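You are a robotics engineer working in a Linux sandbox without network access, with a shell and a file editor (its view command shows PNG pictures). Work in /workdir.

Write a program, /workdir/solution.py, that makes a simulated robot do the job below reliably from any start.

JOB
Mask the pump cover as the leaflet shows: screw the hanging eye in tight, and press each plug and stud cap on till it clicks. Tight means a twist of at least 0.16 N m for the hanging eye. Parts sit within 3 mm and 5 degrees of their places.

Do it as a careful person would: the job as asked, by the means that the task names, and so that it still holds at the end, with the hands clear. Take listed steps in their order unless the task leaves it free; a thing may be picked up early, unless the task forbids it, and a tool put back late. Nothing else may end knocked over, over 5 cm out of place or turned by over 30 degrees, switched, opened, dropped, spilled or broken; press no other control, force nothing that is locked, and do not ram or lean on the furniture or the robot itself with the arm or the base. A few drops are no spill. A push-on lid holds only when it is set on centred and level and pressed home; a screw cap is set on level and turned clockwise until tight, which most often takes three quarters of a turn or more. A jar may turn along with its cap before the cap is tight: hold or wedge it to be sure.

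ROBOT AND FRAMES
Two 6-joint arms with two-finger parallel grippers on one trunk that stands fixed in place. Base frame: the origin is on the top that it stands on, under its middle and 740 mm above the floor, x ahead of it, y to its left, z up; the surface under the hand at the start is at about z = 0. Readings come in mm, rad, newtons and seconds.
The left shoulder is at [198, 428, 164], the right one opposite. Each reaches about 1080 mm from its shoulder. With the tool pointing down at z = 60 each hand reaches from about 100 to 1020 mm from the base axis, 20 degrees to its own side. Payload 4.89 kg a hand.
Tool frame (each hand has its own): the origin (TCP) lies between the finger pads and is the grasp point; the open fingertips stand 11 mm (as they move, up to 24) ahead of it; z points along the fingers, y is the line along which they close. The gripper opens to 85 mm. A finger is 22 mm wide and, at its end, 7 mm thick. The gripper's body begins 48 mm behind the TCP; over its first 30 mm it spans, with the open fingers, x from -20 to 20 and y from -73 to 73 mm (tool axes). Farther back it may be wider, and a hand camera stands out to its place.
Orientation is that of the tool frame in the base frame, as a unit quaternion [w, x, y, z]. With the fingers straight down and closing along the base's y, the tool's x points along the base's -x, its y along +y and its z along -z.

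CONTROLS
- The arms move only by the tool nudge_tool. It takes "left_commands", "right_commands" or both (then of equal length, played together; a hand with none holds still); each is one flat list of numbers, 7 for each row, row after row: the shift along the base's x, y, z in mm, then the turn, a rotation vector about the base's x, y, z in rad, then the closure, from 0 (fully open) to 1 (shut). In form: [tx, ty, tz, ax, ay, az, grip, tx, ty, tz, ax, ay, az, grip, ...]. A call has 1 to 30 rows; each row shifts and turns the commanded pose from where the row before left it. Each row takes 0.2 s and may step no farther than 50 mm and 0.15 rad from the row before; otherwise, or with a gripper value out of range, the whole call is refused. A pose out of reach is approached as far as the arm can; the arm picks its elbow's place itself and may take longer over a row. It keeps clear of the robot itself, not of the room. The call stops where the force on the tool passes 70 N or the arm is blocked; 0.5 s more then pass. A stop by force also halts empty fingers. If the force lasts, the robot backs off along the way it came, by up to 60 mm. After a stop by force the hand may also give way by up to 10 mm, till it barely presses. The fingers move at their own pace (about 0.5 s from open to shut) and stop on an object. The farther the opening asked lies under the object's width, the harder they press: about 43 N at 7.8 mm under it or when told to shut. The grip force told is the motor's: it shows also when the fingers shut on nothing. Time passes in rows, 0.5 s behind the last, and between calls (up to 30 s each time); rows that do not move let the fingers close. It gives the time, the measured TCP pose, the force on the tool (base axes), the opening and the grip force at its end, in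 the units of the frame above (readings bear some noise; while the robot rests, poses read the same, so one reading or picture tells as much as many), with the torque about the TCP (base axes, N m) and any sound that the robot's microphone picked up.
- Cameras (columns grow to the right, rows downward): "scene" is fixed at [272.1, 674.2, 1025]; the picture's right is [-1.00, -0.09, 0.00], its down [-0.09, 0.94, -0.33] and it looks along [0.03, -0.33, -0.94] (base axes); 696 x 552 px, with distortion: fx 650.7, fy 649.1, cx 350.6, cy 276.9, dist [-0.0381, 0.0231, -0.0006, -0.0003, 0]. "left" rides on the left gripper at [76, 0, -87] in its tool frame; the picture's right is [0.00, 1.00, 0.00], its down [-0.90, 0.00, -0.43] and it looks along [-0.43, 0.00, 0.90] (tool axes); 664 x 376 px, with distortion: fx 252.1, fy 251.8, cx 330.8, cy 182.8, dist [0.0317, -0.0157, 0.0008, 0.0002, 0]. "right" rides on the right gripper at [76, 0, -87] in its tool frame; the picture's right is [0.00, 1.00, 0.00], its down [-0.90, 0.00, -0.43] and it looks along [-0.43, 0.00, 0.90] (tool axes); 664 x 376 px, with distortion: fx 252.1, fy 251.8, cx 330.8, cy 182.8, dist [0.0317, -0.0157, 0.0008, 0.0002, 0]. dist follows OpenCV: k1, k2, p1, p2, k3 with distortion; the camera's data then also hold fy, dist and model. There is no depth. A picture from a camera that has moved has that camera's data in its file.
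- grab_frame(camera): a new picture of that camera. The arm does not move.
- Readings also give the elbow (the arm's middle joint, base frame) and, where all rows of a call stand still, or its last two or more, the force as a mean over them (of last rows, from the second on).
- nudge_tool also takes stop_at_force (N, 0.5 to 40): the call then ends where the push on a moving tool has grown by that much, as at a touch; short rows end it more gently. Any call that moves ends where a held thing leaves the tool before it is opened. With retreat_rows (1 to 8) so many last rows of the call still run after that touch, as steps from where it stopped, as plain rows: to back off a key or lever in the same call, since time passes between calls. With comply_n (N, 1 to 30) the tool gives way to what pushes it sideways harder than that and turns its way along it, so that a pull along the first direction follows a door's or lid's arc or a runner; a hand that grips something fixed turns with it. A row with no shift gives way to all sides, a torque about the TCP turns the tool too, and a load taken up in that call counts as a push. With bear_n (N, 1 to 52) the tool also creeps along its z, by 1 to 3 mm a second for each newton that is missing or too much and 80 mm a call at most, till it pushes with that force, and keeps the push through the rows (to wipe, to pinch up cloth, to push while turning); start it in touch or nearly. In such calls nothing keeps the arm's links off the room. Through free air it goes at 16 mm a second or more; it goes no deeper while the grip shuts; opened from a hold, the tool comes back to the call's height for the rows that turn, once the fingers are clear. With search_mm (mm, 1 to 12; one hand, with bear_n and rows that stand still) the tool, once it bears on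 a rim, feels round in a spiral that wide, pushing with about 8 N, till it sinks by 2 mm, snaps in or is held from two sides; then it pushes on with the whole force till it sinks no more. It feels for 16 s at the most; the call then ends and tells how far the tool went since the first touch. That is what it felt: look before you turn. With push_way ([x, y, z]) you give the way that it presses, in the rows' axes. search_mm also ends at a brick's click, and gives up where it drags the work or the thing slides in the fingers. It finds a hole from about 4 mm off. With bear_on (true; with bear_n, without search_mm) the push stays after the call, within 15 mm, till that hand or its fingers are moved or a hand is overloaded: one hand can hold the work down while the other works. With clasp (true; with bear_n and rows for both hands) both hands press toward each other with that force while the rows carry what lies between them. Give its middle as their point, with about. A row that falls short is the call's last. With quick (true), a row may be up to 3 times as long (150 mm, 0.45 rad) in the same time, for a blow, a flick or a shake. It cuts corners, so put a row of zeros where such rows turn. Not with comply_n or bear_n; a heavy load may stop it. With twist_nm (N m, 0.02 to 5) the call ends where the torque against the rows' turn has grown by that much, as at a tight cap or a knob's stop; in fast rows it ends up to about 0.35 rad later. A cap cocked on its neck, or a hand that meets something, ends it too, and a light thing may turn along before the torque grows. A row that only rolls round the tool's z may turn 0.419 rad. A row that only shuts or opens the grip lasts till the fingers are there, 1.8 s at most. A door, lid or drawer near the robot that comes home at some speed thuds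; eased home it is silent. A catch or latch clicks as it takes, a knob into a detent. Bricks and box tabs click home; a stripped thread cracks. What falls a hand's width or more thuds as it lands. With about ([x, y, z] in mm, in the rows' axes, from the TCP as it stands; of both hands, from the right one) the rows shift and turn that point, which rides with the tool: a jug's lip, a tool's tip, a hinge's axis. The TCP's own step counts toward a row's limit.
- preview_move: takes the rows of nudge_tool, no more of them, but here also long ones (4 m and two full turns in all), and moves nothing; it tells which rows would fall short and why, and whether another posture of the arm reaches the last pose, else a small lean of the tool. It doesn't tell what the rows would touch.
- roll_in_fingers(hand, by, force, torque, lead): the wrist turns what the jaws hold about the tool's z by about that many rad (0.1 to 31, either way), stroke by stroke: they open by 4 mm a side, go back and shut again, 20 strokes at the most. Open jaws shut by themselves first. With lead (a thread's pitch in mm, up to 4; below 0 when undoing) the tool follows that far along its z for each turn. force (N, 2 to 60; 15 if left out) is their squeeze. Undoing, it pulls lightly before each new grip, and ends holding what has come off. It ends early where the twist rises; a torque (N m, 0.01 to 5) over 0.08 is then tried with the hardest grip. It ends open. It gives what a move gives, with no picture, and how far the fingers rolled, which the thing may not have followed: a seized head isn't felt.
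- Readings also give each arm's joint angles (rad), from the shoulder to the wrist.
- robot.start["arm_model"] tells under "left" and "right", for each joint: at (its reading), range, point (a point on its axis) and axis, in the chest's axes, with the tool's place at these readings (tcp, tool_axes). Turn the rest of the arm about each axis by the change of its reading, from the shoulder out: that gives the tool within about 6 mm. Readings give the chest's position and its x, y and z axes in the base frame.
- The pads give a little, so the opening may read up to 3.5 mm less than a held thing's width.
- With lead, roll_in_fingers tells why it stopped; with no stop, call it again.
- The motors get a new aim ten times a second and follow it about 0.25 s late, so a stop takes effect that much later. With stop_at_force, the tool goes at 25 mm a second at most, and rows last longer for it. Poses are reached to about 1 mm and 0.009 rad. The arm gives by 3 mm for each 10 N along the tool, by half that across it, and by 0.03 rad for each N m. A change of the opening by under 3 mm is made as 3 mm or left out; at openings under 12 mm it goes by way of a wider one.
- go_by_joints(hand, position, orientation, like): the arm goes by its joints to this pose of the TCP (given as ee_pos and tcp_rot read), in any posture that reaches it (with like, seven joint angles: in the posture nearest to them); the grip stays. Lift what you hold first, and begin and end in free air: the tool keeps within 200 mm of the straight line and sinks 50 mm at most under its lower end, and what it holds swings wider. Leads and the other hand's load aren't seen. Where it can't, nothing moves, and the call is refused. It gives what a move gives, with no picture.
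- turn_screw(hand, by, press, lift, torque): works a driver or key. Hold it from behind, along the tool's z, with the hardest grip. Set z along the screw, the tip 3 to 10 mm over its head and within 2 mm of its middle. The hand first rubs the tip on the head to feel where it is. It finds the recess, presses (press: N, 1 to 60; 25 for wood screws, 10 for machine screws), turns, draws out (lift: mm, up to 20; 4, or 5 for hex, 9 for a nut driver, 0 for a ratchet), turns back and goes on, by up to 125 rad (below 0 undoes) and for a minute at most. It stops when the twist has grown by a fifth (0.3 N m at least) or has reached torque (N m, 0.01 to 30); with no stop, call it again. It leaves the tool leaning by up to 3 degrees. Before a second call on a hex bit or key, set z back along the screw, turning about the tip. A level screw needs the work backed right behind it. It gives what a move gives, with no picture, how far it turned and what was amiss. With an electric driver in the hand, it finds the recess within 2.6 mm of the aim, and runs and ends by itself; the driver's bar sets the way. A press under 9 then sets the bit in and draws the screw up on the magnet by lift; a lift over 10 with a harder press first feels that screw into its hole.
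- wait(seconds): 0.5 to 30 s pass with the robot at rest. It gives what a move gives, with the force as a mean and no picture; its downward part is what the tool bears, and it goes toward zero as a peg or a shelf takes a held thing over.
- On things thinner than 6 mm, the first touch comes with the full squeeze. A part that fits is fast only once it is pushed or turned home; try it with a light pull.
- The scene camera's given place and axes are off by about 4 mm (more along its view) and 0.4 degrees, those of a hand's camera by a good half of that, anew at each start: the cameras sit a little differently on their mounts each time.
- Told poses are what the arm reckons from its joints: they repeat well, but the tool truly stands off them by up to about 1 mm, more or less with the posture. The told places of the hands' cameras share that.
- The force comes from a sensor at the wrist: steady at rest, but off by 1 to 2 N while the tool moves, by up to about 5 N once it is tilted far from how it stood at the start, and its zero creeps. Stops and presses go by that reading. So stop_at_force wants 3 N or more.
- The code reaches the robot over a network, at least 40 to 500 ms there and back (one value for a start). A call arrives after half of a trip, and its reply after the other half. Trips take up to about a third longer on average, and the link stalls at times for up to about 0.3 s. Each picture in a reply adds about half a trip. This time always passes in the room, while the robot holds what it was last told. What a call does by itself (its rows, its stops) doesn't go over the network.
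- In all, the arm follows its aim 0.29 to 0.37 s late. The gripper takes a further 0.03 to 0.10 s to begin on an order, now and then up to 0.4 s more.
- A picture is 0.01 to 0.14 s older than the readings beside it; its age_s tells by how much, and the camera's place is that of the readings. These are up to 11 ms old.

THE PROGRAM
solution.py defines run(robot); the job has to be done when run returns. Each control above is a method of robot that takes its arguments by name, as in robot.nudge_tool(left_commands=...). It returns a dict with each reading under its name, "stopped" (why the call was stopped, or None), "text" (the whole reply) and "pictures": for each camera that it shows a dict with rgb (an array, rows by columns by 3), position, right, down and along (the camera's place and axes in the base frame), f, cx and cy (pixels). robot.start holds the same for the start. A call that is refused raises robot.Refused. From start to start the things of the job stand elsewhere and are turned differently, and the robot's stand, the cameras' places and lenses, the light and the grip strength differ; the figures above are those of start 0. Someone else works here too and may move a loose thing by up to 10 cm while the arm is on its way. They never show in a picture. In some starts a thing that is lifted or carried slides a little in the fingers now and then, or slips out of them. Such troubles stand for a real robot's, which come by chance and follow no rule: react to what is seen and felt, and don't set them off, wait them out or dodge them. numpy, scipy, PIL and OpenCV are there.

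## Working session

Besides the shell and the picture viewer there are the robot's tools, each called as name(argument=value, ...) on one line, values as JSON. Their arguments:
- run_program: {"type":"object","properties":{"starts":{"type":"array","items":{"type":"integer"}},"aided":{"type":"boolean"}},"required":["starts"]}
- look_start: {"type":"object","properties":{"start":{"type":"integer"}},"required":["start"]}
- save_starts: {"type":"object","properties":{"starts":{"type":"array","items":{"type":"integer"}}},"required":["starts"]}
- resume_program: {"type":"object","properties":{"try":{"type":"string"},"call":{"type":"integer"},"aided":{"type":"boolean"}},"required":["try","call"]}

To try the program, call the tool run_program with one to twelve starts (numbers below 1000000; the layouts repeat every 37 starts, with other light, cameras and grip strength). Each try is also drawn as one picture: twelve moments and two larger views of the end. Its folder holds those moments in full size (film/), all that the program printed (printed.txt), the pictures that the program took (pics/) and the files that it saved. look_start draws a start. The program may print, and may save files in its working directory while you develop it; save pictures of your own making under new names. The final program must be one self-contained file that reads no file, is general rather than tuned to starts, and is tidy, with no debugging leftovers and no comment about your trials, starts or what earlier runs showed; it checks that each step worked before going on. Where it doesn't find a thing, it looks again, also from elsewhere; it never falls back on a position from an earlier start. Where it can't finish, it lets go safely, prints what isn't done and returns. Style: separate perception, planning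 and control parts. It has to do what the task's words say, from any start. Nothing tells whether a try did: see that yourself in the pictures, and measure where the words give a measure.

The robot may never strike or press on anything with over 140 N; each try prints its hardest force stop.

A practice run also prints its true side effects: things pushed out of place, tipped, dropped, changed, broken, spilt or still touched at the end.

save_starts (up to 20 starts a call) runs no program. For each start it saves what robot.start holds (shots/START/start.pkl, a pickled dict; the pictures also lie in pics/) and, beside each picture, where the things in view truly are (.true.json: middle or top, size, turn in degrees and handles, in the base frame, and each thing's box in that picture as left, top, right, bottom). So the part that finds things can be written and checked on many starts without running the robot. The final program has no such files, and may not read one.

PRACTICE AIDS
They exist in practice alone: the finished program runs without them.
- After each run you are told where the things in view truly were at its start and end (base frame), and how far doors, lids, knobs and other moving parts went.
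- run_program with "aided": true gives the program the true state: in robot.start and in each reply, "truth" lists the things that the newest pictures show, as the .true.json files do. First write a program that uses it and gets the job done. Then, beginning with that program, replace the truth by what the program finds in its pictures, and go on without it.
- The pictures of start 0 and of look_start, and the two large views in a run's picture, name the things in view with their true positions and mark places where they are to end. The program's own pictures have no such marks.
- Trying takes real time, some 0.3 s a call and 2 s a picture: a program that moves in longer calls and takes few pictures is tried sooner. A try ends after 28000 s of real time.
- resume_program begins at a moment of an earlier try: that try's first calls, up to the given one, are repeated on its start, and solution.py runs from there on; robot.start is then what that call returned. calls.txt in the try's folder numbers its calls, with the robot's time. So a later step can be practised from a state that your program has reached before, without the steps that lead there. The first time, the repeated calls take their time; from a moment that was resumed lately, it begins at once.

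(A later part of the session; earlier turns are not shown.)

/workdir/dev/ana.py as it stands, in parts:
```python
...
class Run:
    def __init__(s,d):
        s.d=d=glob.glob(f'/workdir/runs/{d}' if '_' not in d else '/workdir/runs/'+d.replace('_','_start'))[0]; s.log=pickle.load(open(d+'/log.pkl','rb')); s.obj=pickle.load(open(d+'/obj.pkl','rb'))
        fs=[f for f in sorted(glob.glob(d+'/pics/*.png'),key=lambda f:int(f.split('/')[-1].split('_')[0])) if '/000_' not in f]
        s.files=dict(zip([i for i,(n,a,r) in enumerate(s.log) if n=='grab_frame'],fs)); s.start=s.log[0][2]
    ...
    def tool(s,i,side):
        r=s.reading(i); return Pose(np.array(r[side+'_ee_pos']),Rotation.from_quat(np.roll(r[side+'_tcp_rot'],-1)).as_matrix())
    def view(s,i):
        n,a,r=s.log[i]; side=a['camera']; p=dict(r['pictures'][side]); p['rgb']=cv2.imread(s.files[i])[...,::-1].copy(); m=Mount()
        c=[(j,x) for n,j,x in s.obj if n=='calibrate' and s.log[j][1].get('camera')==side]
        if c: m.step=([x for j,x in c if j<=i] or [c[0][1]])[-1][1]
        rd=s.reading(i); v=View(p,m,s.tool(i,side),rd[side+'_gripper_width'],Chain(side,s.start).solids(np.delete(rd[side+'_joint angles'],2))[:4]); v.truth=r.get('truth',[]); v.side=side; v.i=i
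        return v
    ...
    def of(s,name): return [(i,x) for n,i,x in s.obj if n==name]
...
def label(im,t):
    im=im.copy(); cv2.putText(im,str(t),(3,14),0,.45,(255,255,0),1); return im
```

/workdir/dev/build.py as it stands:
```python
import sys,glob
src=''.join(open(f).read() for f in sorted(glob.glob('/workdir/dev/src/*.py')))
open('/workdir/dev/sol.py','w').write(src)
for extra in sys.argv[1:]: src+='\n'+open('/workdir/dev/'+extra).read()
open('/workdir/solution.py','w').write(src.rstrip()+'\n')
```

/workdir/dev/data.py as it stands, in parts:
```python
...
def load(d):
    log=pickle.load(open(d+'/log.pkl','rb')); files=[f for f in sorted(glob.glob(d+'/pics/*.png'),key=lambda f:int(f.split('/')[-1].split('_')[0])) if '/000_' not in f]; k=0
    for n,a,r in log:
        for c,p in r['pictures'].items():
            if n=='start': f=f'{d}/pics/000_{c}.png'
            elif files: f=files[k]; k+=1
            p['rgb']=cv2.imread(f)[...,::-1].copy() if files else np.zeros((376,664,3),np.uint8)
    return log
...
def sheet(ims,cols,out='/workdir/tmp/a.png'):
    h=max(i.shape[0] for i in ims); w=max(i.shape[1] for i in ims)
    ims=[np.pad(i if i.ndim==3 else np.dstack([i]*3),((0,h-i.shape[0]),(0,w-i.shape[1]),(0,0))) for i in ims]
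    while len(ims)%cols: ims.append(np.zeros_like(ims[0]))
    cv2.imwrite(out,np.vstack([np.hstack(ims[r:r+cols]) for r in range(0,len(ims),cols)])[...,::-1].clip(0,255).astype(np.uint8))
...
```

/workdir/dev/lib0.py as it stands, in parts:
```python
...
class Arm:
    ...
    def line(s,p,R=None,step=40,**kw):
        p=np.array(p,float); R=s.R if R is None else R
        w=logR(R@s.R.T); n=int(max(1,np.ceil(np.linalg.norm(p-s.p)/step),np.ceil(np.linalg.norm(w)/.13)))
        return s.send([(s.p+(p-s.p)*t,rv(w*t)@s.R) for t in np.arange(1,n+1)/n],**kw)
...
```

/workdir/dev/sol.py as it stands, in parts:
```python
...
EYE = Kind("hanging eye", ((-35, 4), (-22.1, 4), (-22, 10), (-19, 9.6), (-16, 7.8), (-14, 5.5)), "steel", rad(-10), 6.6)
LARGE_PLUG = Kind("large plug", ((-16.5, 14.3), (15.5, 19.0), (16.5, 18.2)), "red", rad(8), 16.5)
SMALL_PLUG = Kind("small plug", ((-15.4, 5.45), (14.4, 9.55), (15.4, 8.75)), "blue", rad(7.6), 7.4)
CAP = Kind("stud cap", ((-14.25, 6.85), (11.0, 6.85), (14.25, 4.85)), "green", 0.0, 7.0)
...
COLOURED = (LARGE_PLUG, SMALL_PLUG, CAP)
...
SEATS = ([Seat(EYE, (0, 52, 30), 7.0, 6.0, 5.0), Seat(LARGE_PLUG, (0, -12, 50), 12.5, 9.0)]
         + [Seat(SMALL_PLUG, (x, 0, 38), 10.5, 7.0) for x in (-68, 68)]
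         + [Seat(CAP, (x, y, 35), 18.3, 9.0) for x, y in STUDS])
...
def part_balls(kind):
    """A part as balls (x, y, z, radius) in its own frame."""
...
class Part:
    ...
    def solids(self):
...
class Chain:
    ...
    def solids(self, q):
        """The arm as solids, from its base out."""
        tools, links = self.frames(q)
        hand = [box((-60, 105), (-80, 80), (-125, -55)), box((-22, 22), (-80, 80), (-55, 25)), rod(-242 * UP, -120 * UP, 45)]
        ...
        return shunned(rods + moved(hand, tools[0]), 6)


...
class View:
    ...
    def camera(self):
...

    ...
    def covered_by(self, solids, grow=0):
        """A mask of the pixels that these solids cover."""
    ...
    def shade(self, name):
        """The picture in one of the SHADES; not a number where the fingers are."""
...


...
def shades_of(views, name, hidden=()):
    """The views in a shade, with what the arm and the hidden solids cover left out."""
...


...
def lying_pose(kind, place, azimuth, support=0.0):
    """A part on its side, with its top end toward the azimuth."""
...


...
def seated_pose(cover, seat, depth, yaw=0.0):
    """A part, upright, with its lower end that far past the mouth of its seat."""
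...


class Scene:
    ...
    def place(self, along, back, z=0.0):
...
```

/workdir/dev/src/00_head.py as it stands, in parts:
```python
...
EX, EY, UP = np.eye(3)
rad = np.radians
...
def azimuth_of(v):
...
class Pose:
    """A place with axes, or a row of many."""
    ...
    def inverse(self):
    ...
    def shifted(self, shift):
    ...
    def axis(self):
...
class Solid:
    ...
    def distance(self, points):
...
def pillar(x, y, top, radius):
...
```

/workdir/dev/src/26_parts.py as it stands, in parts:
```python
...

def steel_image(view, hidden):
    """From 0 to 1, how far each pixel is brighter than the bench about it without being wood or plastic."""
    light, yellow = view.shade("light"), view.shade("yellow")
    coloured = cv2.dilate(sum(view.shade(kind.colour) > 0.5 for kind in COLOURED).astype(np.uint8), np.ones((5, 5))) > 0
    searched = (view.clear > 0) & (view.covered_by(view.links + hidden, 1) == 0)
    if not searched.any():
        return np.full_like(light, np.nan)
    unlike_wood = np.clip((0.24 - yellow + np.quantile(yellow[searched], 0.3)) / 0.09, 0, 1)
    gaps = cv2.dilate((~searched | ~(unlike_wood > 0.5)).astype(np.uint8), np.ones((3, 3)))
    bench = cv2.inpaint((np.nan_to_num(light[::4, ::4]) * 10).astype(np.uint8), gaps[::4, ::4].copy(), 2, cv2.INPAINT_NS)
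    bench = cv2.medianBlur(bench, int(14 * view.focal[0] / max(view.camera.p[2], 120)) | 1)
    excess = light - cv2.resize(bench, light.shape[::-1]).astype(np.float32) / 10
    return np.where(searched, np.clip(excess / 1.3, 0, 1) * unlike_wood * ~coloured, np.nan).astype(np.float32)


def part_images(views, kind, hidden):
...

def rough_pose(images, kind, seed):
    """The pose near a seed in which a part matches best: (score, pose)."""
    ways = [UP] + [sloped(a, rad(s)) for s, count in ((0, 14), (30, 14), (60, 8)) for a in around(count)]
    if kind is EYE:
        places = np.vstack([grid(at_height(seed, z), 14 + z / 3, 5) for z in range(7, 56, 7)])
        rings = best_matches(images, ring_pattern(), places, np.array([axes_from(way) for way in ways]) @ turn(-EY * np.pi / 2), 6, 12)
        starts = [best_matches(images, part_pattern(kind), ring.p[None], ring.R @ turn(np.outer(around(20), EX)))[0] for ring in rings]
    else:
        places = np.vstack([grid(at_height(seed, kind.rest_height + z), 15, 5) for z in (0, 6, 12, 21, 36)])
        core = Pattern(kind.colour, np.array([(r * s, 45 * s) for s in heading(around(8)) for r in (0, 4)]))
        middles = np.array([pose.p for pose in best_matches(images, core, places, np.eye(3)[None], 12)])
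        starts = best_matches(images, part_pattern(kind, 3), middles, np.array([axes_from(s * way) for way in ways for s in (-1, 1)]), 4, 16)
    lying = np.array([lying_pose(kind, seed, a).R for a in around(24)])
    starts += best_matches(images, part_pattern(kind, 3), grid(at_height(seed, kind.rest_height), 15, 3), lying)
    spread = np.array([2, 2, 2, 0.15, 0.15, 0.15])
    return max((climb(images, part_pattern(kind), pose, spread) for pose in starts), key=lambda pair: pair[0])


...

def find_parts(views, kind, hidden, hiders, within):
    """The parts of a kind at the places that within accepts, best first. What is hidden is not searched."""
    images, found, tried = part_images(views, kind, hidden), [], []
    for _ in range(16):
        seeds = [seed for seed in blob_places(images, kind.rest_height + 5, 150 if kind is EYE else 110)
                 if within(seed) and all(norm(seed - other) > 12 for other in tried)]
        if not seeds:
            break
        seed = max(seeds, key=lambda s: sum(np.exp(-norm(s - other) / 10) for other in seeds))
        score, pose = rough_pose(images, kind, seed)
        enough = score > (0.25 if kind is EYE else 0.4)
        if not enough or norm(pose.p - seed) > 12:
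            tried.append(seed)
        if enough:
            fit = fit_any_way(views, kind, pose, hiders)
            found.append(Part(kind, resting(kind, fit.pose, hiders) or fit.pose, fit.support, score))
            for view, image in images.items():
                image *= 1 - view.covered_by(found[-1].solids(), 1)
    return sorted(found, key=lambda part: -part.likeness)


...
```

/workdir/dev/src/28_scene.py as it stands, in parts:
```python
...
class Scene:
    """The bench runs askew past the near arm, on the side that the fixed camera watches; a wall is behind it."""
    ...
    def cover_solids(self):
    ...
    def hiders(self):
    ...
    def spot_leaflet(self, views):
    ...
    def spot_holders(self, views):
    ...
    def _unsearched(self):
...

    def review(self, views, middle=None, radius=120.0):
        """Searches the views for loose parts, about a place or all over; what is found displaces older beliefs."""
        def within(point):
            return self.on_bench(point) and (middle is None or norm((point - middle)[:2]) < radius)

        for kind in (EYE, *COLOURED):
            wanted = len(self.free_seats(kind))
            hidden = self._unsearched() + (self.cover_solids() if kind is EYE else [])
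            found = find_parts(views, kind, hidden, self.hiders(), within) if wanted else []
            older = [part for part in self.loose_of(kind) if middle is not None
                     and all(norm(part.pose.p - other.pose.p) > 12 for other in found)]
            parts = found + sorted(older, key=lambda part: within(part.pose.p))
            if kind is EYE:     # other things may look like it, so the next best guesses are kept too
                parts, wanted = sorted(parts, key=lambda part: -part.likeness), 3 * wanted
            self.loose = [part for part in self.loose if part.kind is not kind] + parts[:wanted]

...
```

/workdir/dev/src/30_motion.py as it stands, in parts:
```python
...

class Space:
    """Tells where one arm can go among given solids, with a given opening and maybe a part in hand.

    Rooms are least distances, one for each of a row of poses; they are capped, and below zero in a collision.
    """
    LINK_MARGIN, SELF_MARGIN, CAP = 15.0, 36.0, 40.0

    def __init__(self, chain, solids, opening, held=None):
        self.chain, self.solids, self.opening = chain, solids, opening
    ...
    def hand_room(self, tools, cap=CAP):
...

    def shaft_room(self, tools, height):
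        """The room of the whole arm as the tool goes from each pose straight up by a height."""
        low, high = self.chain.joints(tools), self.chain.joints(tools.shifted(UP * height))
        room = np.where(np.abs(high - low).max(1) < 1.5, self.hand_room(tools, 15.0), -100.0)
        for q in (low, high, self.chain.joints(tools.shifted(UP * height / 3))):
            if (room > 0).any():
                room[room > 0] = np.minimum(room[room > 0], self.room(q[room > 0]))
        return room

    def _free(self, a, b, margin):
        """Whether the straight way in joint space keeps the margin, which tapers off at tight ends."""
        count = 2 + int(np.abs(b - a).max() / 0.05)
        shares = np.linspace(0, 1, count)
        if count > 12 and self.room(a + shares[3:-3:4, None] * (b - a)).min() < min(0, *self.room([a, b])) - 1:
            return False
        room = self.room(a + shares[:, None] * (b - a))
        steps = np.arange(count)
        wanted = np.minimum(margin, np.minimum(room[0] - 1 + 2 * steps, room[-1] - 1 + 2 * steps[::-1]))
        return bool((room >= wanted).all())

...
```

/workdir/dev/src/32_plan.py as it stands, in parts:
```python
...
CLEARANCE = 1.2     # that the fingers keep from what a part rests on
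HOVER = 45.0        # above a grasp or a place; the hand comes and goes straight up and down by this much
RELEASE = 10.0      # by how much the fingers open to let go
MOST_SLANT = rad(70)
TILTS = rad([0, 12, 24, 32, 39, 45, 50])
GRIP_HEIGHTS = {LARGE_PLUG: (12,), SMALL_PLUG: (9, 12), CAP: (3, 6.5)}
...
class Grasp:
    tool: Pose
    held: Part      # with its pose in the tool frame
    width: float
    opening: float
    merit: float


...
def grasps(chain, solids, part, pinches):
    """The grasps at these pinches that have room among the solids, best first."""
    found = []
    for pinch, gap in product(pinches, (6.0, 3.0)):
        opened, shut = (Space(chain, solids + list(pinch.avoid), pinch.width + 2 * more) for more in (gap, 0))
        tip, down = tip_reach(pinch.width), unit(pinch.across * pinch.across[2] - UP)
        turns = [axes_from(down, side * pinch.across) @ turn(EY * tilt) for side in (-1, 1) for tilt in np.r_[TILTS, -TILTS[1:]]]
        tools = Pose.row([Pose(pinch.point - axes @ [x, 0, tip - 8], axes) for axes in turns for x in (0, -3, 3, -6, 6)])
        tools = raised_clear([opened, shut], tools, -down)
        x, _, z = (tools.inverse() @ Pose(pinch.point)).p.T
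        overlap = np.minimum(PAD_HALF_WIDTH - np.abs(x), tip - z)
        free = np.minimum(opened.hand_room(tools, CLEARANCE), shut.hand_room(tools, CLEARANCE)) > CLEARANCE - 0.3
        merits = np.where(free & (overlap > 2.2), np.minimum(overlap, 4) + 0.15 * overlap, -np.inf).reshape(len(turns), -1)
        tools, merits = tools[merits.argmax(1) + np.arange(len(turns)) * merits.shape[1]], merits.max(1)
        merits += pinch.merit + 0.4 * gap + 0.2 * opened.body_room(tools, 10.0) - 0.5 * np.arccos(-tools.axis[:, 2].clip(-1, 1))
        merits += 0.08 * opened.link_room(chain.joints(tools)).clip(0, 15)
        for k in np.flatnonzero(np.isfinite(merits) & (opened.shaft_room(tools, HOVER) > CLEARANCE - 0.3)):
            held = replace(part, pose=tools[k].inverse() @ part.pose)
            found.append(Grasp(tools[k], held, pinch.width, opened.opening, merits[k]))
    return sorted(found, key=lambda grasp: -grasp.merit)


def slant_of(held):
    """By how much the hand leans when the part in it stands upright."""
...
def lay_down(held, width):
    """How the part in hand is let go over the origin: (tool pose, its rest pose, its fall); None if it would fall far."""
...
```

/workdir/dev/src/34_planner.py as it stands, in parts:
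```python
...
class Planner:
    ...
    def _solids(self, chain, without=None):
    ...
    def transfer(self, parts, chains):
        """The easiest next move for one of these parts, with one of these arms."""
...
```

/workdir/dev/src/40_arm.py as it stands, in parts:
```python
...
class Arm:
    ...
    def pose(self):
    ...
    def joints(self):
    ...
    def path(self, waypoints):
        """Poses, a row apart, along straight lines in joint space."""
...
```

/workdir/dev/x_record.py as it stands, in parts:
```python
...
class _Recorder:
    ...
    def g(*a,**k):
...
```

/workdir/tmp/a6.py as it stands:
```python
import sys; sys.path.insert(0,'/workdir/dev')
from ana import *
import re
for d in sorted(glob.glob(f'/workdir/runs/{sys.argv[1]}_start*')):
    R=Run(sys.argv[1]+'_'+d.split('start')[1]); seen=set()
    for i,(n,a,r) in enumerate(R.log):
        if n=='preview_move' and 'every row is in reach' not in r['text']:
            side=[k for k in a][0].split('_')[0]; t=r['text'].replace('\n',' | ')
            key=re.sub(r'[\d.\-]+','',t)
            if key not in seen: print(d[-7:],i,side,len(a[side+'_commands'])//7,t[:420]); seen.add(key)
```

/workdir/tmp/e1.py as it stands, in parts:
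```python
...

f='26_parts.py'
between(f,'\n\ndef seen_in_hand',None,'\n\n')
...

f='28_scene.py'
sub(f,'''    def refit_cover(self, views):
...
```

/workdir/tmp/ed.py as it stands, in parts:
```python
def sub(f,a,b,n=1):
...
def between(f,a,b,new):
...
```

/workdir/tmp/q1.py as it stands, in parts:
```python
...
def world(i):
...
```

View /workdir/tmp/a.png

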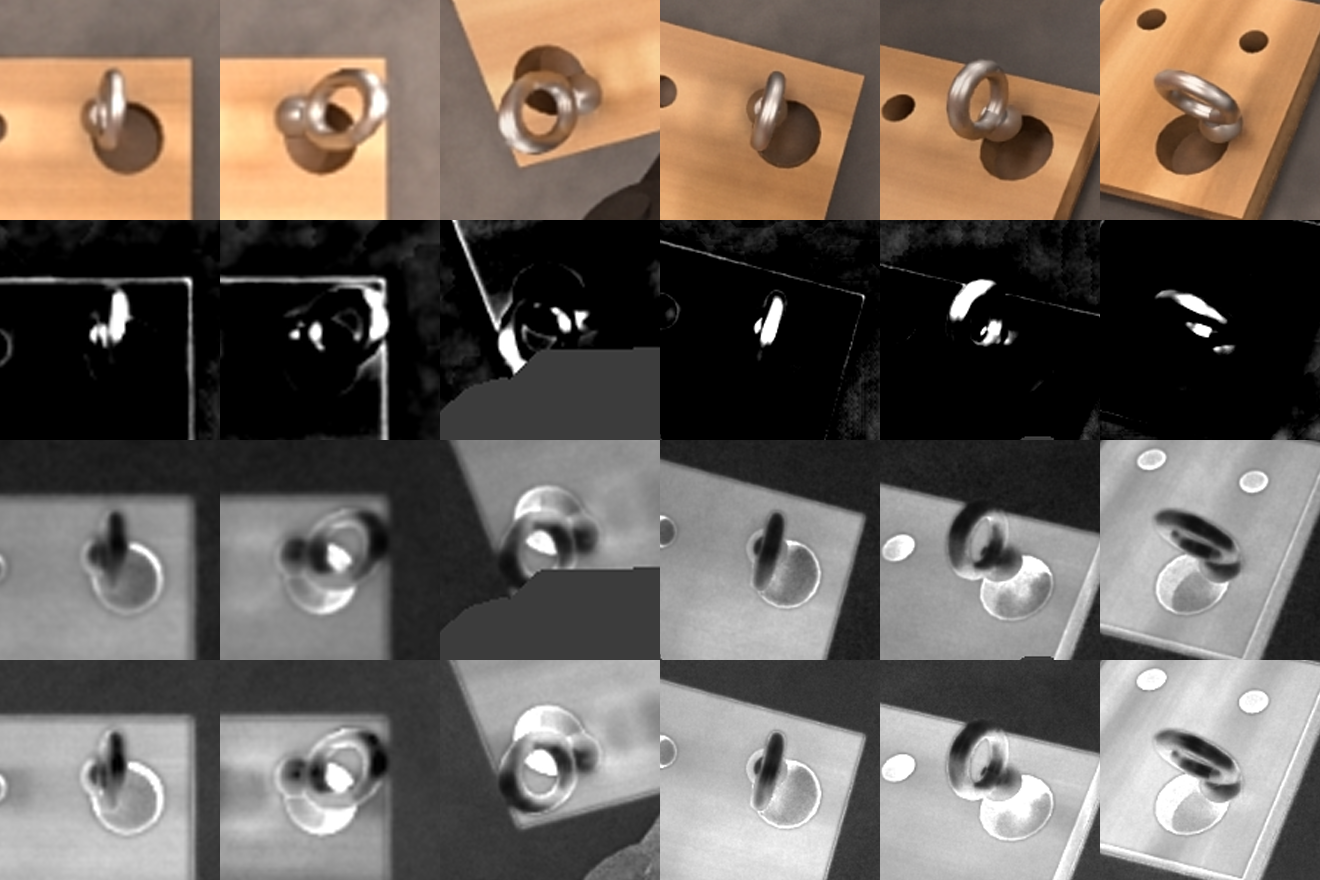

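```bash
cd /workdir && export OMP_NUM_THREADS=1; for d in runs/026_start*; do k=keep/$(basename $d); mkdir -p $k; ls $d/pics/*.png | grep -v '/000_' | sort -t/ -k4 -n | head -20 | xargs -I{} cp {} $k/; done; du -sh keep
python3 - <<'EOF'
import sys; sys.path.insert(0,'tmp')
from ed import *
s=open('dev/ana.py').read()
s=s.replace("""        fs=[f for f in sorted(glob.glob(d+'/pics/*.png'),""","""        fs=[f for f in sorted(glob.glob(d+'/pics/*.png') or glob.glob(d.replace('runs','keep')+'/*.png'),""")
open('dev/ana.py','w').write(s)
between('26_parts.py','def steel_image(','def rough_pose(','''def steel_image(view, hidden, holders):
    """From 0 to 1, how like steel each pixel is: brighter than the bench about it, or paler than a holder's wood."""
    light, yellow = view.shade("light"), view.shade("yellow")
    coloured = cv2.dilate(sum(view.shade(kind.colour) > 0.5 for kind in COLOURED).astype(np.uint8), np.ones((5, 5))) > 0
    searched = (view.clear > 0) & (view.covered_by(view.links + hidden, 1) == 0)
    if not searched.any():
        return np.full_like(light, np.nan)
    yellow = yellow - np.quantile(yellow[searched], 0.3)
    unlike_wood = np.clip((0.24 - yellow) / 0.09, 0, 1)
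    gaps = cv2.dilate((~searched | ~(unlike_wood > 0.5)).astype(np.uint8), np.ones((3, 3)))
    bench = cv2.inpaint((np.nan_to_num(light[::4, ::4]) * 10).astype(np.uint8), gaps[::4, ::4].copy(), 2, cv2.INPAINT_NS)
    bench = cv2.medianBlur(bench, int(14 * view.focal[0] / max(view.camera.p[2], 120)) | 1)
    excess = light - cv2.resize(bench, light.shape[::-1]).astype(np.float32) / 10
    steel = np.clip(excess / 1.3, 0, 1) * unlike_wood
    wood = searched & (cv2.erode(view.covered_by(holders), np.ones((5, 5))) > 0)
    if wood.any() and np.median(yellow[wood]) > 0.15:
        steel[wood] = np.clip((0.85 - yellow[wood] / np.median(yellow[wood])) / 0.3, 0, 1)
    return np.where(searched, steel * ~coloured, np.nan).astype(np.float32)


''')
sub('26_parts.py','''def find_parts(views, kind, hidden, hiders, within):
    """The parts of a kind at the places that within accepts, best first. What is hidden is not searched."""
    images, found, tried = part_images(views, kind, hidden), [], []
''','''def find_parts(images, kind, hiders, within):
    """The parts of a kind at the places that within accepts, best first; images maps views to how like it each pixel is."""
    views, found, tried = list(images), [], []
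''')
sub('28_scene.py','''            hidden = self._unsearched() + (self.cover_solids() if kind is EYE else [])
            found = find_parts(views, kind, hidden, self.hiders(), within) if wanted else []
''','''            found = find_parts(self._images(views, kind), kind, self.hiders(), within) if wanted else []
''')
sub('28_scene.py','''    def review(self''','''    def _images(self, views, kind):
        if kind is EYE:
            return {view: steel_image(view, self._unsearched() + self.cover_solids(), self.holders) for view in views}
        return shades_of(views, kind.colour, self._unsearched())

    def review(self''')
EOF
python3 dev/build.py x_record.py
cat > tmp/b3.py <<'EOF'
import sys,time; sys.path.insert(0,'/workdir/dev')
from ana import *
def surveyed(R):
    V=R.views(0,R.of('calibrate')[0][0]); sc=Scene(R.start); sc.cover=Pose(*R.of('calibrate')[0][1][0]); sc.spot_leaflet(V); sc.spot_holders(V); return V,sc
def show(p,t): return f'[{p.pose(-8*UP)-t["centre"] if p.kind is EYE else p.pose.p-t["centre"]} el{np.degrees(np.arcsin(p.pose.axis[2].clip(-1,1))):.0f} s{p.support:.2f} l{p.likeness:.2f}]'
if __name__=='__main__':
  np.set_printoptions(precision=1)
  for r in sys.argv[1:]:
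    R=Run(r); V,sc=surveyed(R); t=[t for v in V for t in v.truth if t['name']=='hanging eye'][0]; t0=time.time()
    F=find_parts(sc._images(V,EYE),EYE,sc.hiders(),sc.on_bench); o=f'{r} tilt{t["tilt"]} '+' '.join(show(p,t) for p in F)+f' {time.time()-t0:.0f}s'
    i=V[-1].i; W=[R.view(k) for k in list(R.files)[len(V):len(V)+3]]
    F=find_parts(sc._images(W,EYE),EYE,sc.hiders(),lambda p:norm((p-t['centre'])[:2])<120); print(o,'| close',*(show(p,t) for p in F),flush=True)
EOF
(python3 tmp/b3.py 026_{12,3,6,7,8,9} > tmp/o1.txt 2>&1 & python3 tmp/b3.py 026_{10,11,13,14,15,16} > tmp/o2.txt 2>&1; wait); cat tmp/o1.txt tmp/o2.txt
```

```text
80M	keep
026_12 tilt5 [[-0.9 -1.2 -0.2] el86 s0.48 l0.42] 9s | close [[ 0.5 -0.4  1.1] el84 s0.44 l0.51]
026_3 tilt100 [[0.3 0.5 2.1] el-16 s0.56 l0.54] 7s | close [[-0.1 -0.1 -0. ] el-10 s0.56 l0.56]
026_6 tilt100 [[-0.1  1.2 -0. ] el-10 s0.53 l0.52] 4s | close [[ 0.2  0.7 -0. ] el-10 s0.46 l0.57]
026_7 tilt100 [[ 0.5  1.6 -0. ] el-10 s0.52 l0.47] 7s | close [[ 0.2  1.  -0. ] el-10 s0.45 l0.57]
026_8 tilt100 [[ 1.6  1.  -0. ] el-10 s0.54 l0.54] 6s | close [[ 0.8  0.3 -0. ] el-10 s0.52 l0.56]
026_9 tilt100 [[ 0.1  1.5 -0. ] el-10 s0.44 l0.54] [[-188.   54.   26.] el-15 s0.29 l0.25] 8s | close [[ 0.1  1.1 -0. ] el-10 s0.43 l0.55]
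026_10 tilt100 [[-0.6  0.2 -0. ] el-10 s0.52 l0.56] 7s | close [[-0.3  0.1 -0. ] el-10 s0.43 l0.59]
026_11 tilt100 [[-2.2  1.2 -0. ] el-10 s0.45 l0.52] 6s | close [[-1.8  1.  -0. ] el-10 s0.50 l0.58]
026_13 tilt100 [[ 0.3 -0.5 -0. ] el-10 s0.64 l0.52] 8s | close [[ 0.1  0.  -0. ] el-10 s0.60 l0.55] [[-37.7   3.3  -9.9] el39 s0.12 l0.29]
026_14 tilt100 [[ 0.2 -1.2 -0. ] el-10 s0.48 l0.54] 6s | close [[ 0.8 -1.4 -0. ] el-10 s0.45 l0.56]
026_15 tilt100 [[0.1 1.2 0.9] el-4 s0.62 l0.55] 9s | close [[ 0.6  0.6 -0. ] el-10 s0.50 l0.55] [[-83.2  62.5   6.8] el-56 s0.26 l0.39]
026_16 tilt100 [[-0.3  0.7 -0. ] el-10 s0.59 l0.55] 6s | close [[-0.2  0.4 -0. ] el-10 s0.56 l0.56] [[ 93.  -61.3   0.5] el41 s0.25 l0.40]
```

```bash
cd /workdir && export OMP_NUM_THREADS=1; cat > tmp/b4.py <<'EOF'
import sys; sys.path.insert(0,'/workdir/dev')
from ana import *
R=Run('026_13'); V=R.views(362,395)+R.views(433,441); print([v.i for v in V])
sheet([label(cv2.resize(v.rgb,None,fx=.7,fy=.7),v.i) for v in V if v.i in (370,373,381,384,435,438)],3)
for i in list(range(371,379))+list(range(454,466)):
    n,a,r=R.log[i]; side='right' if i<400 else 'left'
    if side+'_ee_pos' in r: print(i,n,R.tool(i,side).p,R.tool(i,side).axis,r[side+'_ft_force'],r[side+'_gripper_width'],np.delete(r[side+'_joint angles'],2),[t['centre'] for t in r.get('truth',[]) if t['name']=='stud cap' and 250<t['centre'][1] and t['centre'][0]<200],r['stopped'],[l for l in r['text'].split('\n') if 'reach' in l or 'heard' in l])
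EOF
python3 tmp/b4.py;  grep -n "" runs/026_start13/trace.txt | sed -n '122,127p' | cut -c1-220
```

```text
[364, 367, 370, 373, 381, 384, 387, 390, 393, 435, 438, 441]
372 nudge_tool [154.6 287.   72. ] [-0.62 -0.1  -0.78] [0.0, -0.8, 0.7] 19.5 [1.07 0.81 1.15 1.5  1.05 0.79] [[146.0, 285.0, 7.0]] None []
374 nudge_tool [154.7 286.6  27. ] [-0.62 -0.1  -0.78] [0.7, 0.2, 1.3] 19.5 [1.07 0.86 1.19 1.59 1.05 0.79] [[87.0, 311.0, 7.0]] None []
375 nudge_tool [154.7 286.6  26.9] [-0.62 -0.1  -0.78] [0.9, 0.2, 1.2] 0.0 [1.07 0.86 1.19 1.59 1.05 0.79] [[87.0, 311.0, 7.0]] None []
376 wait [154.7 286.6  26.9] [-0.62 -0.1  -0.78] [0.8, 0.1, 1.2] 0.0 [1.07 0.86 1.19 1.59 1.05 0.79] [[87.0, 311.0, 7.0]] None []
377 nudge_tool [154.7 286.6  26.9] [-0.62 -0.1  -0.78] [0.8, 0.1, 1.1] 9.9 [1.07 0.86 1.19 1.59 1.05 0.79] [[87.0, 311.0, 7.0]] None []
378 nudge_tool [154.5 286.4  72. ] [-0.62 -0.1  -0.78] [0.7, -0.1, 0.4] 9.9 [1.07 0.81 1.16 1.51 1.05 0.79] [[87.0, 311.0, 7.0]] None []
455 nudge_tool [ 89.6 301.   69.7] [-0.19  0.74 -0.64] [-1.7, -3.0, -2.4] 41.6 [ 0.87 -0.14  2.53  1.57  1.91 -0.3 ] [[87.0, 311.0, 7.0]] None []
457 nudge_tool [ 89.5 301.2  24.7] [-0.19  0.74 -0.64] [-1.7, -2.2, -2.5] 41.6 [ 0.87  0.01  2.58  1.77  1.91 -0.3 ] [[87.0, 311.0, 7.0]] None []
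458 nudge_tool [ 89.5 301.2  24.8] [-0.19  0.74 -0.64] [-1.6, -2.5, -1.9] 10.9 [ 0.87  0.01  2.58  1.77  1.91 -0.3 ] [[87.0, 313.0, 7.0]] None []
459 nudge_tool [ 89.2 301.4  38. ] [-0.19  0.74 -0.64] [-1.9, -2.4, -3.1] 10.9 [ 0.87 -0.04  2.57  1.71  1.91 -0.3 ] [[86.0, 313.0, 20.0]] None ["left hand out of reach, approached as far as the arm can: row 3 (row 3: the arm would meet the robot's body; short by 7.0 mm and 0.0 rad)"]
460 wait [ 89.2 301.4  37.9] [-0.19  0.74 -0.64] [-1.7, -2.5, -3.0] 10.9 [ 0.87 -0.04  2.57  1.71  1.91 -0.3 ] [[86.0, 313.0, 20.0]] None []
461 nudge_tool [ 89.2 301.4  38. ] [-0.19  0.74 -0.64] [-1.7, -2.3, -3.0] 10.9 [ 0.87 -0.04  2.57  1.71  1.91 -0.3 ] [[86.0, 313.0, 20.0]] None ["left hand out of reach, approached as far as the arm can: row 1 (row 1: the arm would meet the robot's body; short by 11.0 mm and 0.0 rad)"]
462 wait [ 89.2 301.4  38. ] [-0.19  0.74 -0.64] [-1.8, -2.3, -3.0] 10.9 [ 0.87 -0.04  2.57  1.71  1.91 -0.3 ] [[86.0, 313.0, 20.0]] None []
463 nudge_tool [ 89.2 301.4  38. ] [-0.19  0.74 -0.64] [-1.6, -2.3, -3.2] 10.9 [ 0.87 -0.04  2.57  1.71  1.91 -0.3 ] [[86.0, 313.0, 20.0]] None ["left hand out of reach, approached as far as the arm can: row 1 (row 1: the arm would meet the robot's body; short by 11.0 mm and 0.0 rad)"]
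464 wait [ 89.2 301.4  38. ] [-0.19  0.74 -0.64] [-1.8, -2.2, -3.1] 10.9 [ 0.87 -0.04  2.57  1.71  1.91 -0.3 ] [[86.0, 313.0, 20.0]] None []
465 nudge_tool [ 89.2 301.4  38. ] [-0.19  0.74 -0.64] [-1.7, -2.3, -3.1] 10.9 [ 0.87 -0.04  2.57  1.71  1.91 -0.3 ] [[86.0, 313.0, 20.0]] None ["left hand out of reach, approached as far as the arm can: row 1 (row 1: the arm would meet the robot's body; short by 11.0 mm and 0.0 rad)"]
122:[453] review  
123:[453] inspect <green [ 86.5 311.    7. ] az59 el0 s0.87 l0.62> 
124:[453] transfer left relay green[ 86.5 311.    7. ] tilt50 slant123 w30/42 m6.5 
125:[453] laying [191.9  43.4  24.7] m15.7 lean50 (8s)
126:[459] !! pick a move fell short: out of reach
127:[461] !! withdraw a move fell short: out of reach
```

View /workdir/tmp/a.png

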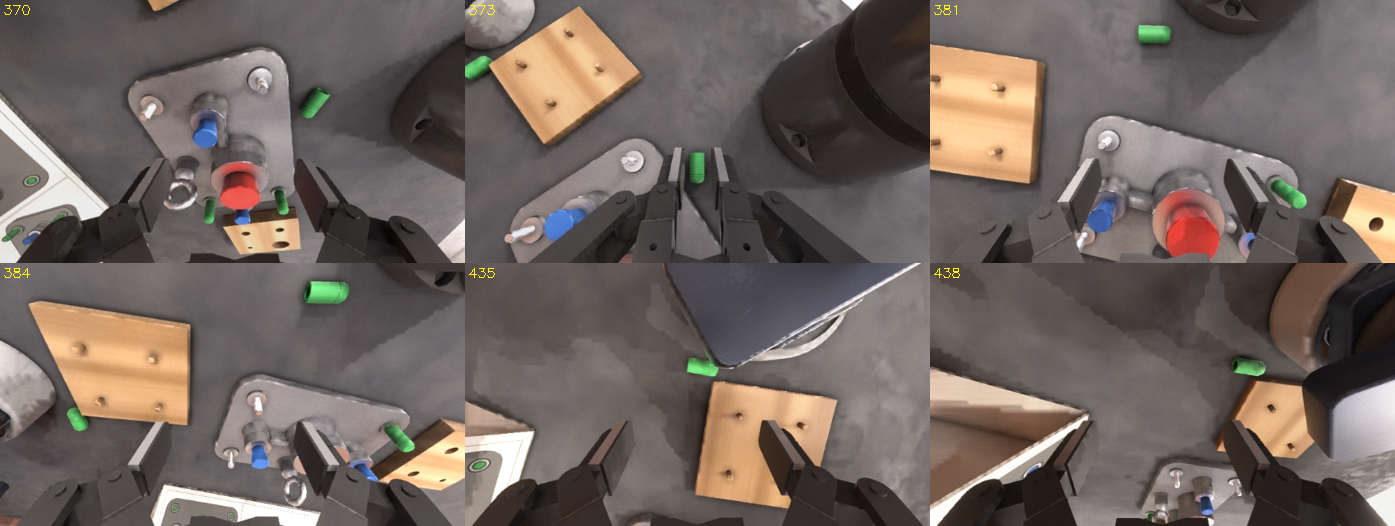

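```bash
cd /workdir && export OMP_NUM_THREADS=1; python3 - <<'EOF'
import sys; sys.path.insert(0,'tmp')
from ed import *
between('30_motion.py','    def shaft_room(','    def _free(','''    def shaft_room(self, tools, ways=UP):
        """The room of the whole arm as the tool goes from each pose straight out to where it hovers."""
        low, high = self.chain.joints(tools), self.chain.joints(tools.shifted(ways * HOVER))
        room = np.where(np.abs(high - low).max(1) < 1.5, self.hand_room(tools, 15.0), -100.0)
        for q in (low, high, self.chain.joints(tools.shifted(ways * HOVER / 3)), self.chain.joints(tools.shifted(ways * HOVER / 1.5))):
            if (room > 0).any():
                room[room > 0] = np.minimum(room[room > 0], self.room(q[room > 0]))
        return room

''')
sub('30_motion.py','class Space:','''HOVER = 45.0        # how far from a grasp or a place the hand stops before it comes straight in


class Space:''')
sub('32_plan.py','HOVER = 45.0        # above a grasp or a place; the hand comes and goes straight up and down by this much\n','')
s=open('dev/src/32_plan.py').read().replace(', HOVER)',')'); open('dev/src/32_plan.py','w').write(s)
sub('32_plan.py','rad([0, 12, 24, 32, 39, 45, 50])','rad([0, 12, 24, 32, 39, 45, 50, 57])')
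sub('32_plan.py','''    tool: Pose
    held: Part      # with its pose in the tool frame
''','''    tool: Pose
    way: np.ndarray     # along which the hand leaves, and against which it comes
    held: Part          # with its pose in the tool frame
''')
between('32_plan.py','        for k in np.flatnonzero(np.isfinite(merits) &','    return sorted(found, key=lambda grasp: -grasp.merit)\n\n\ndef slant_of','''        for ways in (np.tile(UP, (len(turns), 1)), -tools.axis):
            for k in np.flatnonzero(np.isfinite(merits) & (opened.shaft_room(tools, ways) > CLEARANCE - 0.3)):
                held = replace(part, pose=tools[k].inverse() @ part.pose)
                found.append(Grasp(tools[k], ways[k], held, pinch.width, opened.opening, merits[k] - 2 * (1 - ways[k, 2])))
                merits[k] = -np.inf
''')
EOF
python3 dev/build.py x_record.py; grep -n "shaft_room" dev/src/*.py | cut -c1-170
cat > tmp/q4.py <<'EOF'
import sys; sys.path.insert(0,'/workdir/dev'); sys.path.insert(0,'/workdir/tmp')
from q1 import *
def options(pl,chains,p):
    out=[]
    for c in chains:
        so=pl._solids(c,p)
        for pin in (true_pinches,makeshift_pinches):
            G=[g for g in grasps(c,so,p,pin(p))]; G=[g for g in G[:10] if lay_down(g.held,g.width)]
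            out.append((sum(g.way[2]>.999 for g in G),len(G)))
    return out
if __name__=='__main__':
    sc,pl,chains=world(13); sc.loose=[]; sc.fitted={s:Part(s.kind,seated_pose(sc.cover,s,s.depth)) for s in SEATS[:6]}
    for xy,az in (((76.2,21.4),140),((86.5,311),59),((146.1,285.3),9)):
        p=Part(CAP,lying_pose(CAP,np.array([*xy,0]),rad(az))); t=time.time(); print(xy,[(int(a),b) for a,b in options(pl,chains,p)],f'{time.time()-t:.0f}s')
EOF
python3 tmp/q4.py
```

```text
dev/src/30_motion.py:72:    def shaft_room(self, tools, ways=UP):
dev/src/32_plan.py:93:            for k in np.flatnonzero(np.isfinite(merits) & (opened.shaft_room(tools, ways) > CLEARANCE - 0.3)):
dev/src/32_plan.py:109:    room, sunk = space.shaft_room(tools), tools.shifted(np.outer([seat.entry - seat.depth for seat, _ in options], UP))
dev/src/32_plan.py:144:        roomy = (space.shaft_room(tools.shifted(UP)) > CLEARANCE) & (space.link_room(chain.joints(tools)) > 10)
dev/src/32_plan.py:155:    room = np.minimum(space.shaft_room(tools.shifted(-3 * UP)), space.link_room(chain.joints(tools)))
dev/src/32_plan.py:192:        room = np.minimum(space.shaft_room(tools) + 3, np.minimum(space.body_room(tools), space.link_room(joints))).clip(0, 8)
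(76.2, 21.4) [(0, 0), (1, 10), (0, 0), (1, 10)] 8s
(86.5, 311) [(0, 0), (7, 7), (10, 10), (10, 10)] 6s
(146.1, 285.3) [(0, 0), (10, 10), (10, 10), (10, 10)] 8s
```

```bash
cd /workdir && export OMP_NUM_THREADS=1; cat > tmp/q5.py <<'EOF'
import sys; sys.path.insert(0,'/workdir/dev'); sys.path.insert(0,'/workdir/tmp')
from q1 import *
i=int(sys.argv[1]); kind={'c':CAP,'s':SMALL_PLUG,'e':EYE,'l':LARGE_PLUG}[sys.argv[2]]; T=float(sys.argv[3])
sc,pl,chains=world(i); sc.loose=[]; sc.fitted={s:Part(s.kind,seated_pose(sc.cover,s,s.depth)) for s in SEATS[:{CAP:6,SMALL_PLUG:3,EYE:0,LARGE_PLUG:1}[kind]]}
rng=np.random.default_rng(1); bases=[pillar(*c.shoulder[:2],100,75) for c in chains]; obst=sc.solids()[2:]+bases; t0=time.time(); res=[]; far=0
while time.time()-t0<T:
    p=sc.place(rng.uniform(-50,800),rng.uniform(-300,260)); part=Part(kind,lying_pose(kind,p,rng.uniform(0,7)) if kind is not LARGE_PLUG else Pose(p+16.5*UP)); b=part_balls(kind)
    d=[(s.distance(part.pose(b[:,:3]))-b[:,3]).min() for s in obst]; gap=min(d)
    if gap<0: continue
    if gap>45: far+=1; continue
    try: plan=pl.transfer([part],chains); r='d' if plan.direct else 'r'
    except Failure: r='-'
    res.append((p,azimuth_of(part.pose.axis),r,gap))
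pickle.dump((res,[s.corners for s in obst],far),open(f'tmp/mc_{i}_{sys.argv[2]}.pkl','wb'))
print(i,kind.name,len(res),'near,',far,'far; none:',sum(r[2]=='-' for r in res),'relay',sum(r[2]=='r' for r in res))
EOF
cat > tmp/q6.py <<'EOF'
import sys,pickle,cv2,numpy as np
ims=[]
for f in sys.argv[1:]:
    res,cs,far=pickle.load(open(f'tmp/mc_{f}.pkl','rb')); im=np.full((800,800,3),255,np.uint8); sg=np.sign(np.mean([r[0][1] for r in res]))
    px=lambda p:np.round(np.stack([p[...,0]+130,650-sg*p[...,1]],-1)).astype(np.int32)
    for c in cs:
        if c[:,2].min()<150: cv2.polylines(im,[cv2.convexHull(px(c))],True,(120,120,120),1)
    for p,a,r,g in res:
        h=np.array([np.cos(a),np.sin(a),0])*12; cv2.line(im,tuple(px(p-h).tolist()),tuple(px(p+h).tolist()),{'d':(0,170,0),'r':(255,120,0),'-':(0,0,255)}[r],4)
    ims.append(im)
cv2.imwrite('tmp/a.png',np.hstack(ims))
EOF
(python3 tmp/q5.py 13 c 400 & python3 tmp/q5.py 14 c 400; wait); python3 tmp/q6.py 13_c 14_c
```

```text
13 stud cap 189 near, 278 far; none: 6 relay 78
14 stud cap 180 near, 256 far; none: 8 relay 90
```

View /workdir/tmp/a.png

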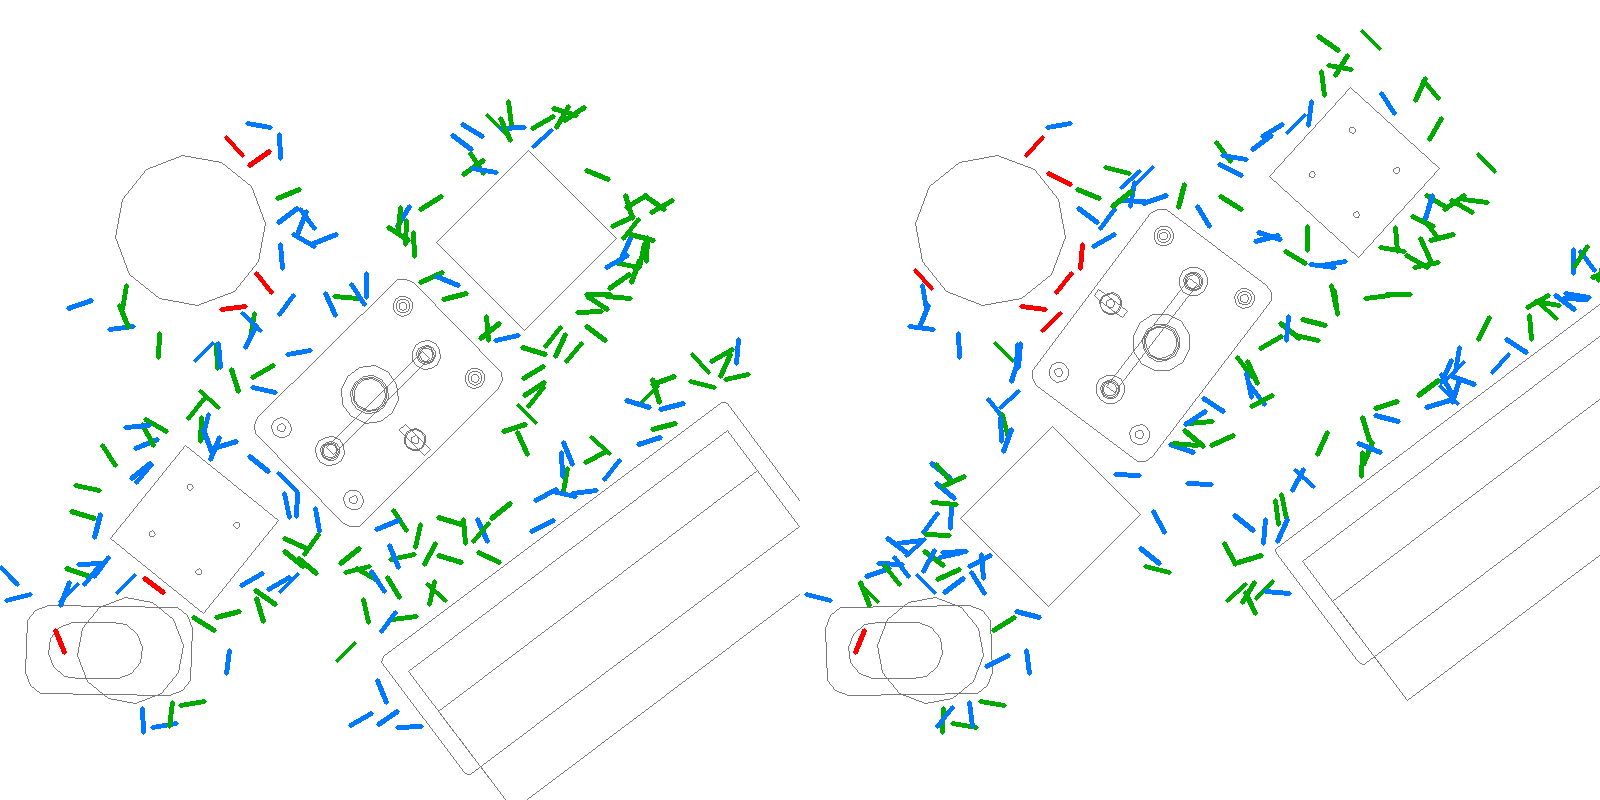

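```bash
cd /workdir && export OMP_NUM_THREADS=1; for s in 3 8 11 14 10; do echo "== $s"; grep -B1 -A1 '!!' runs/026_start$s/trace.txt | cut -c1-170; done; python3 tmp/a6.py 026 2>&1 | cut -c1-230
```

```text
== 3
[386] transfer right direct green[125.6 312.    7. ] tilt45 slant45 w14/26 m14.8 
[391] !! travel no free way for the arm
[394] transfer right direct green[125.6 312.    7. ] tilt-39 slant51 w14/26 m14.4 (4s)
--
[403] transfer right direct green[125.5 312.2   7. ] tilt-39 slant51 w14/26 m14.4 
[408] !! travel no free way for the arm
[411] transfer right direct green[125.5 312.2   7. ] tilt32 slant58 w14/26 m11.0 (3s)
--
[420] transfer right direct green[125.5 312.3   7. ] tilt32 slant58 w14/26 m11.0 
[425] !! travel no free way for the arm
[428] transfer right relay green[212.4 354.    7. ] tilt0 slant90 w14/26 m9.1 (3s)
--
[532] laying [159.1  42.7  27.9] m15.7 lean-24 (5s)
[537] !! travel no free way for the arm
[540] transfer left relay green[ 67.4 243.   19. ] tilt-45 slant45 w14/26 m9.2 (6s)
== 8
[227] transfer left relay blue[ 175.8 -349.7    7.4] tilt-24 slant106 w19/31 m10.2 
[242] !! travel no free way for the arm
[245] fit_cover d[-0.6 -0.7 -0. ] 0.05 s0.85 n1056 
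--
[254] laying [ 503.  -247.5   27.7] m15.7 lean-24 (5s)
[259] !! travel no free way for the arm
[262] transfer left relay blue[ 175.4 -349.5    7.4] tilt32 slant114 w19/31 m10.1 
== 11
[596] calibrate [274.1 343.2   0. ] yaw140.06 s0.74 n1094 mount[-1.7  0.4  1.6] 
[601] !! travel no free way for the arm
[609] fit_cover d[ 0.1  0.3 -0. ] 0.11 s0.61 n374 
--
[609] pressing right [173.7 365.6  70.4] m-1.2 lean-8 
[614] !! travel no free way for the arm
[623] fit_cover d[0.1 0.2 0. ] 0.11 s0.63 n363 
== 14
[641] pressing left [ 230.2 -419.1   70.4] m-0.7 lean-8 
[646] !! travel no free way for the arm
[657] fit_cover d[-0.6 -1.5  0. ] 0.27 s0.74 n933 
--
[815] pressing left [ 127.4 -279.9   69.2] m0.7 lean0 
[820] !! travel no free way for the arm
[831] fit_cover d[ 0.9 -0.2 -0. ] 0.06 s0.69 n925 
== 10
[72] seating [ 336.3 -185.9   64.9] m5.4 lean55 seat0 
[74] !! travel the part slipped out of the fingers
[86] review  
--
[110] seating [ 337.2 -186.4   60.7] m5.4 lean68 seat0 
[112] !! travel the part slipped out of the fingers
[123] review  
start11 597 right 30 right hand would fall short: row 30 (row 30: the arm would meet the robot's body; short by 15.0 mm and 0.0 rad; no clear posture reaches the last pose from here; it does with the tool turned by [0.524, 0.0, -0
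start13 397 right 19 right hand would fall short: row 16, 17, 18, 19 (row 16: the arm would meet the robot's body; short by 12.0 mm and 0.122 rad; no clear posture reaches the last pose from here)
_start3 387 right 10 right hand would fall short: row 9, 10 (row 9: the arm would meet the robot's body; short by 23.0 mm and 0.087 rad; no clear posture reaches the last pose from here)
_start3 388 right 11 right hand would fall short: row 9, 10, 11 (row 9: the arm would meet the robot's body; short by 12.0 mm and 0.122 rad; no clear posture reaches the last pose from here)
_start3 405 right 22 right hand would fall short: row 18, 19, 20, 21 (row 18: the arm would meet the robot's body; short by 6.0 mm and 0.087 rad; no clear posture reaches the last pose from here)
_start8 255 left 28 left hand would fall short: row 27 (row 27: the arm would meet the robot's body; short by 2.0 mm and 0.105 rad; no clear posture reaches the last pose from here; it does with the tool turned by [-0.471, 0.087, 
_start8 258 left 29 left hand would fall short: row 28, 29 (row 28: the arm would meet the robot's body; short by 5.0 mm and 0.087 rad; no clear posture reaches the last pose from here; it does with the tool turned by [-0.401, -0.
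```

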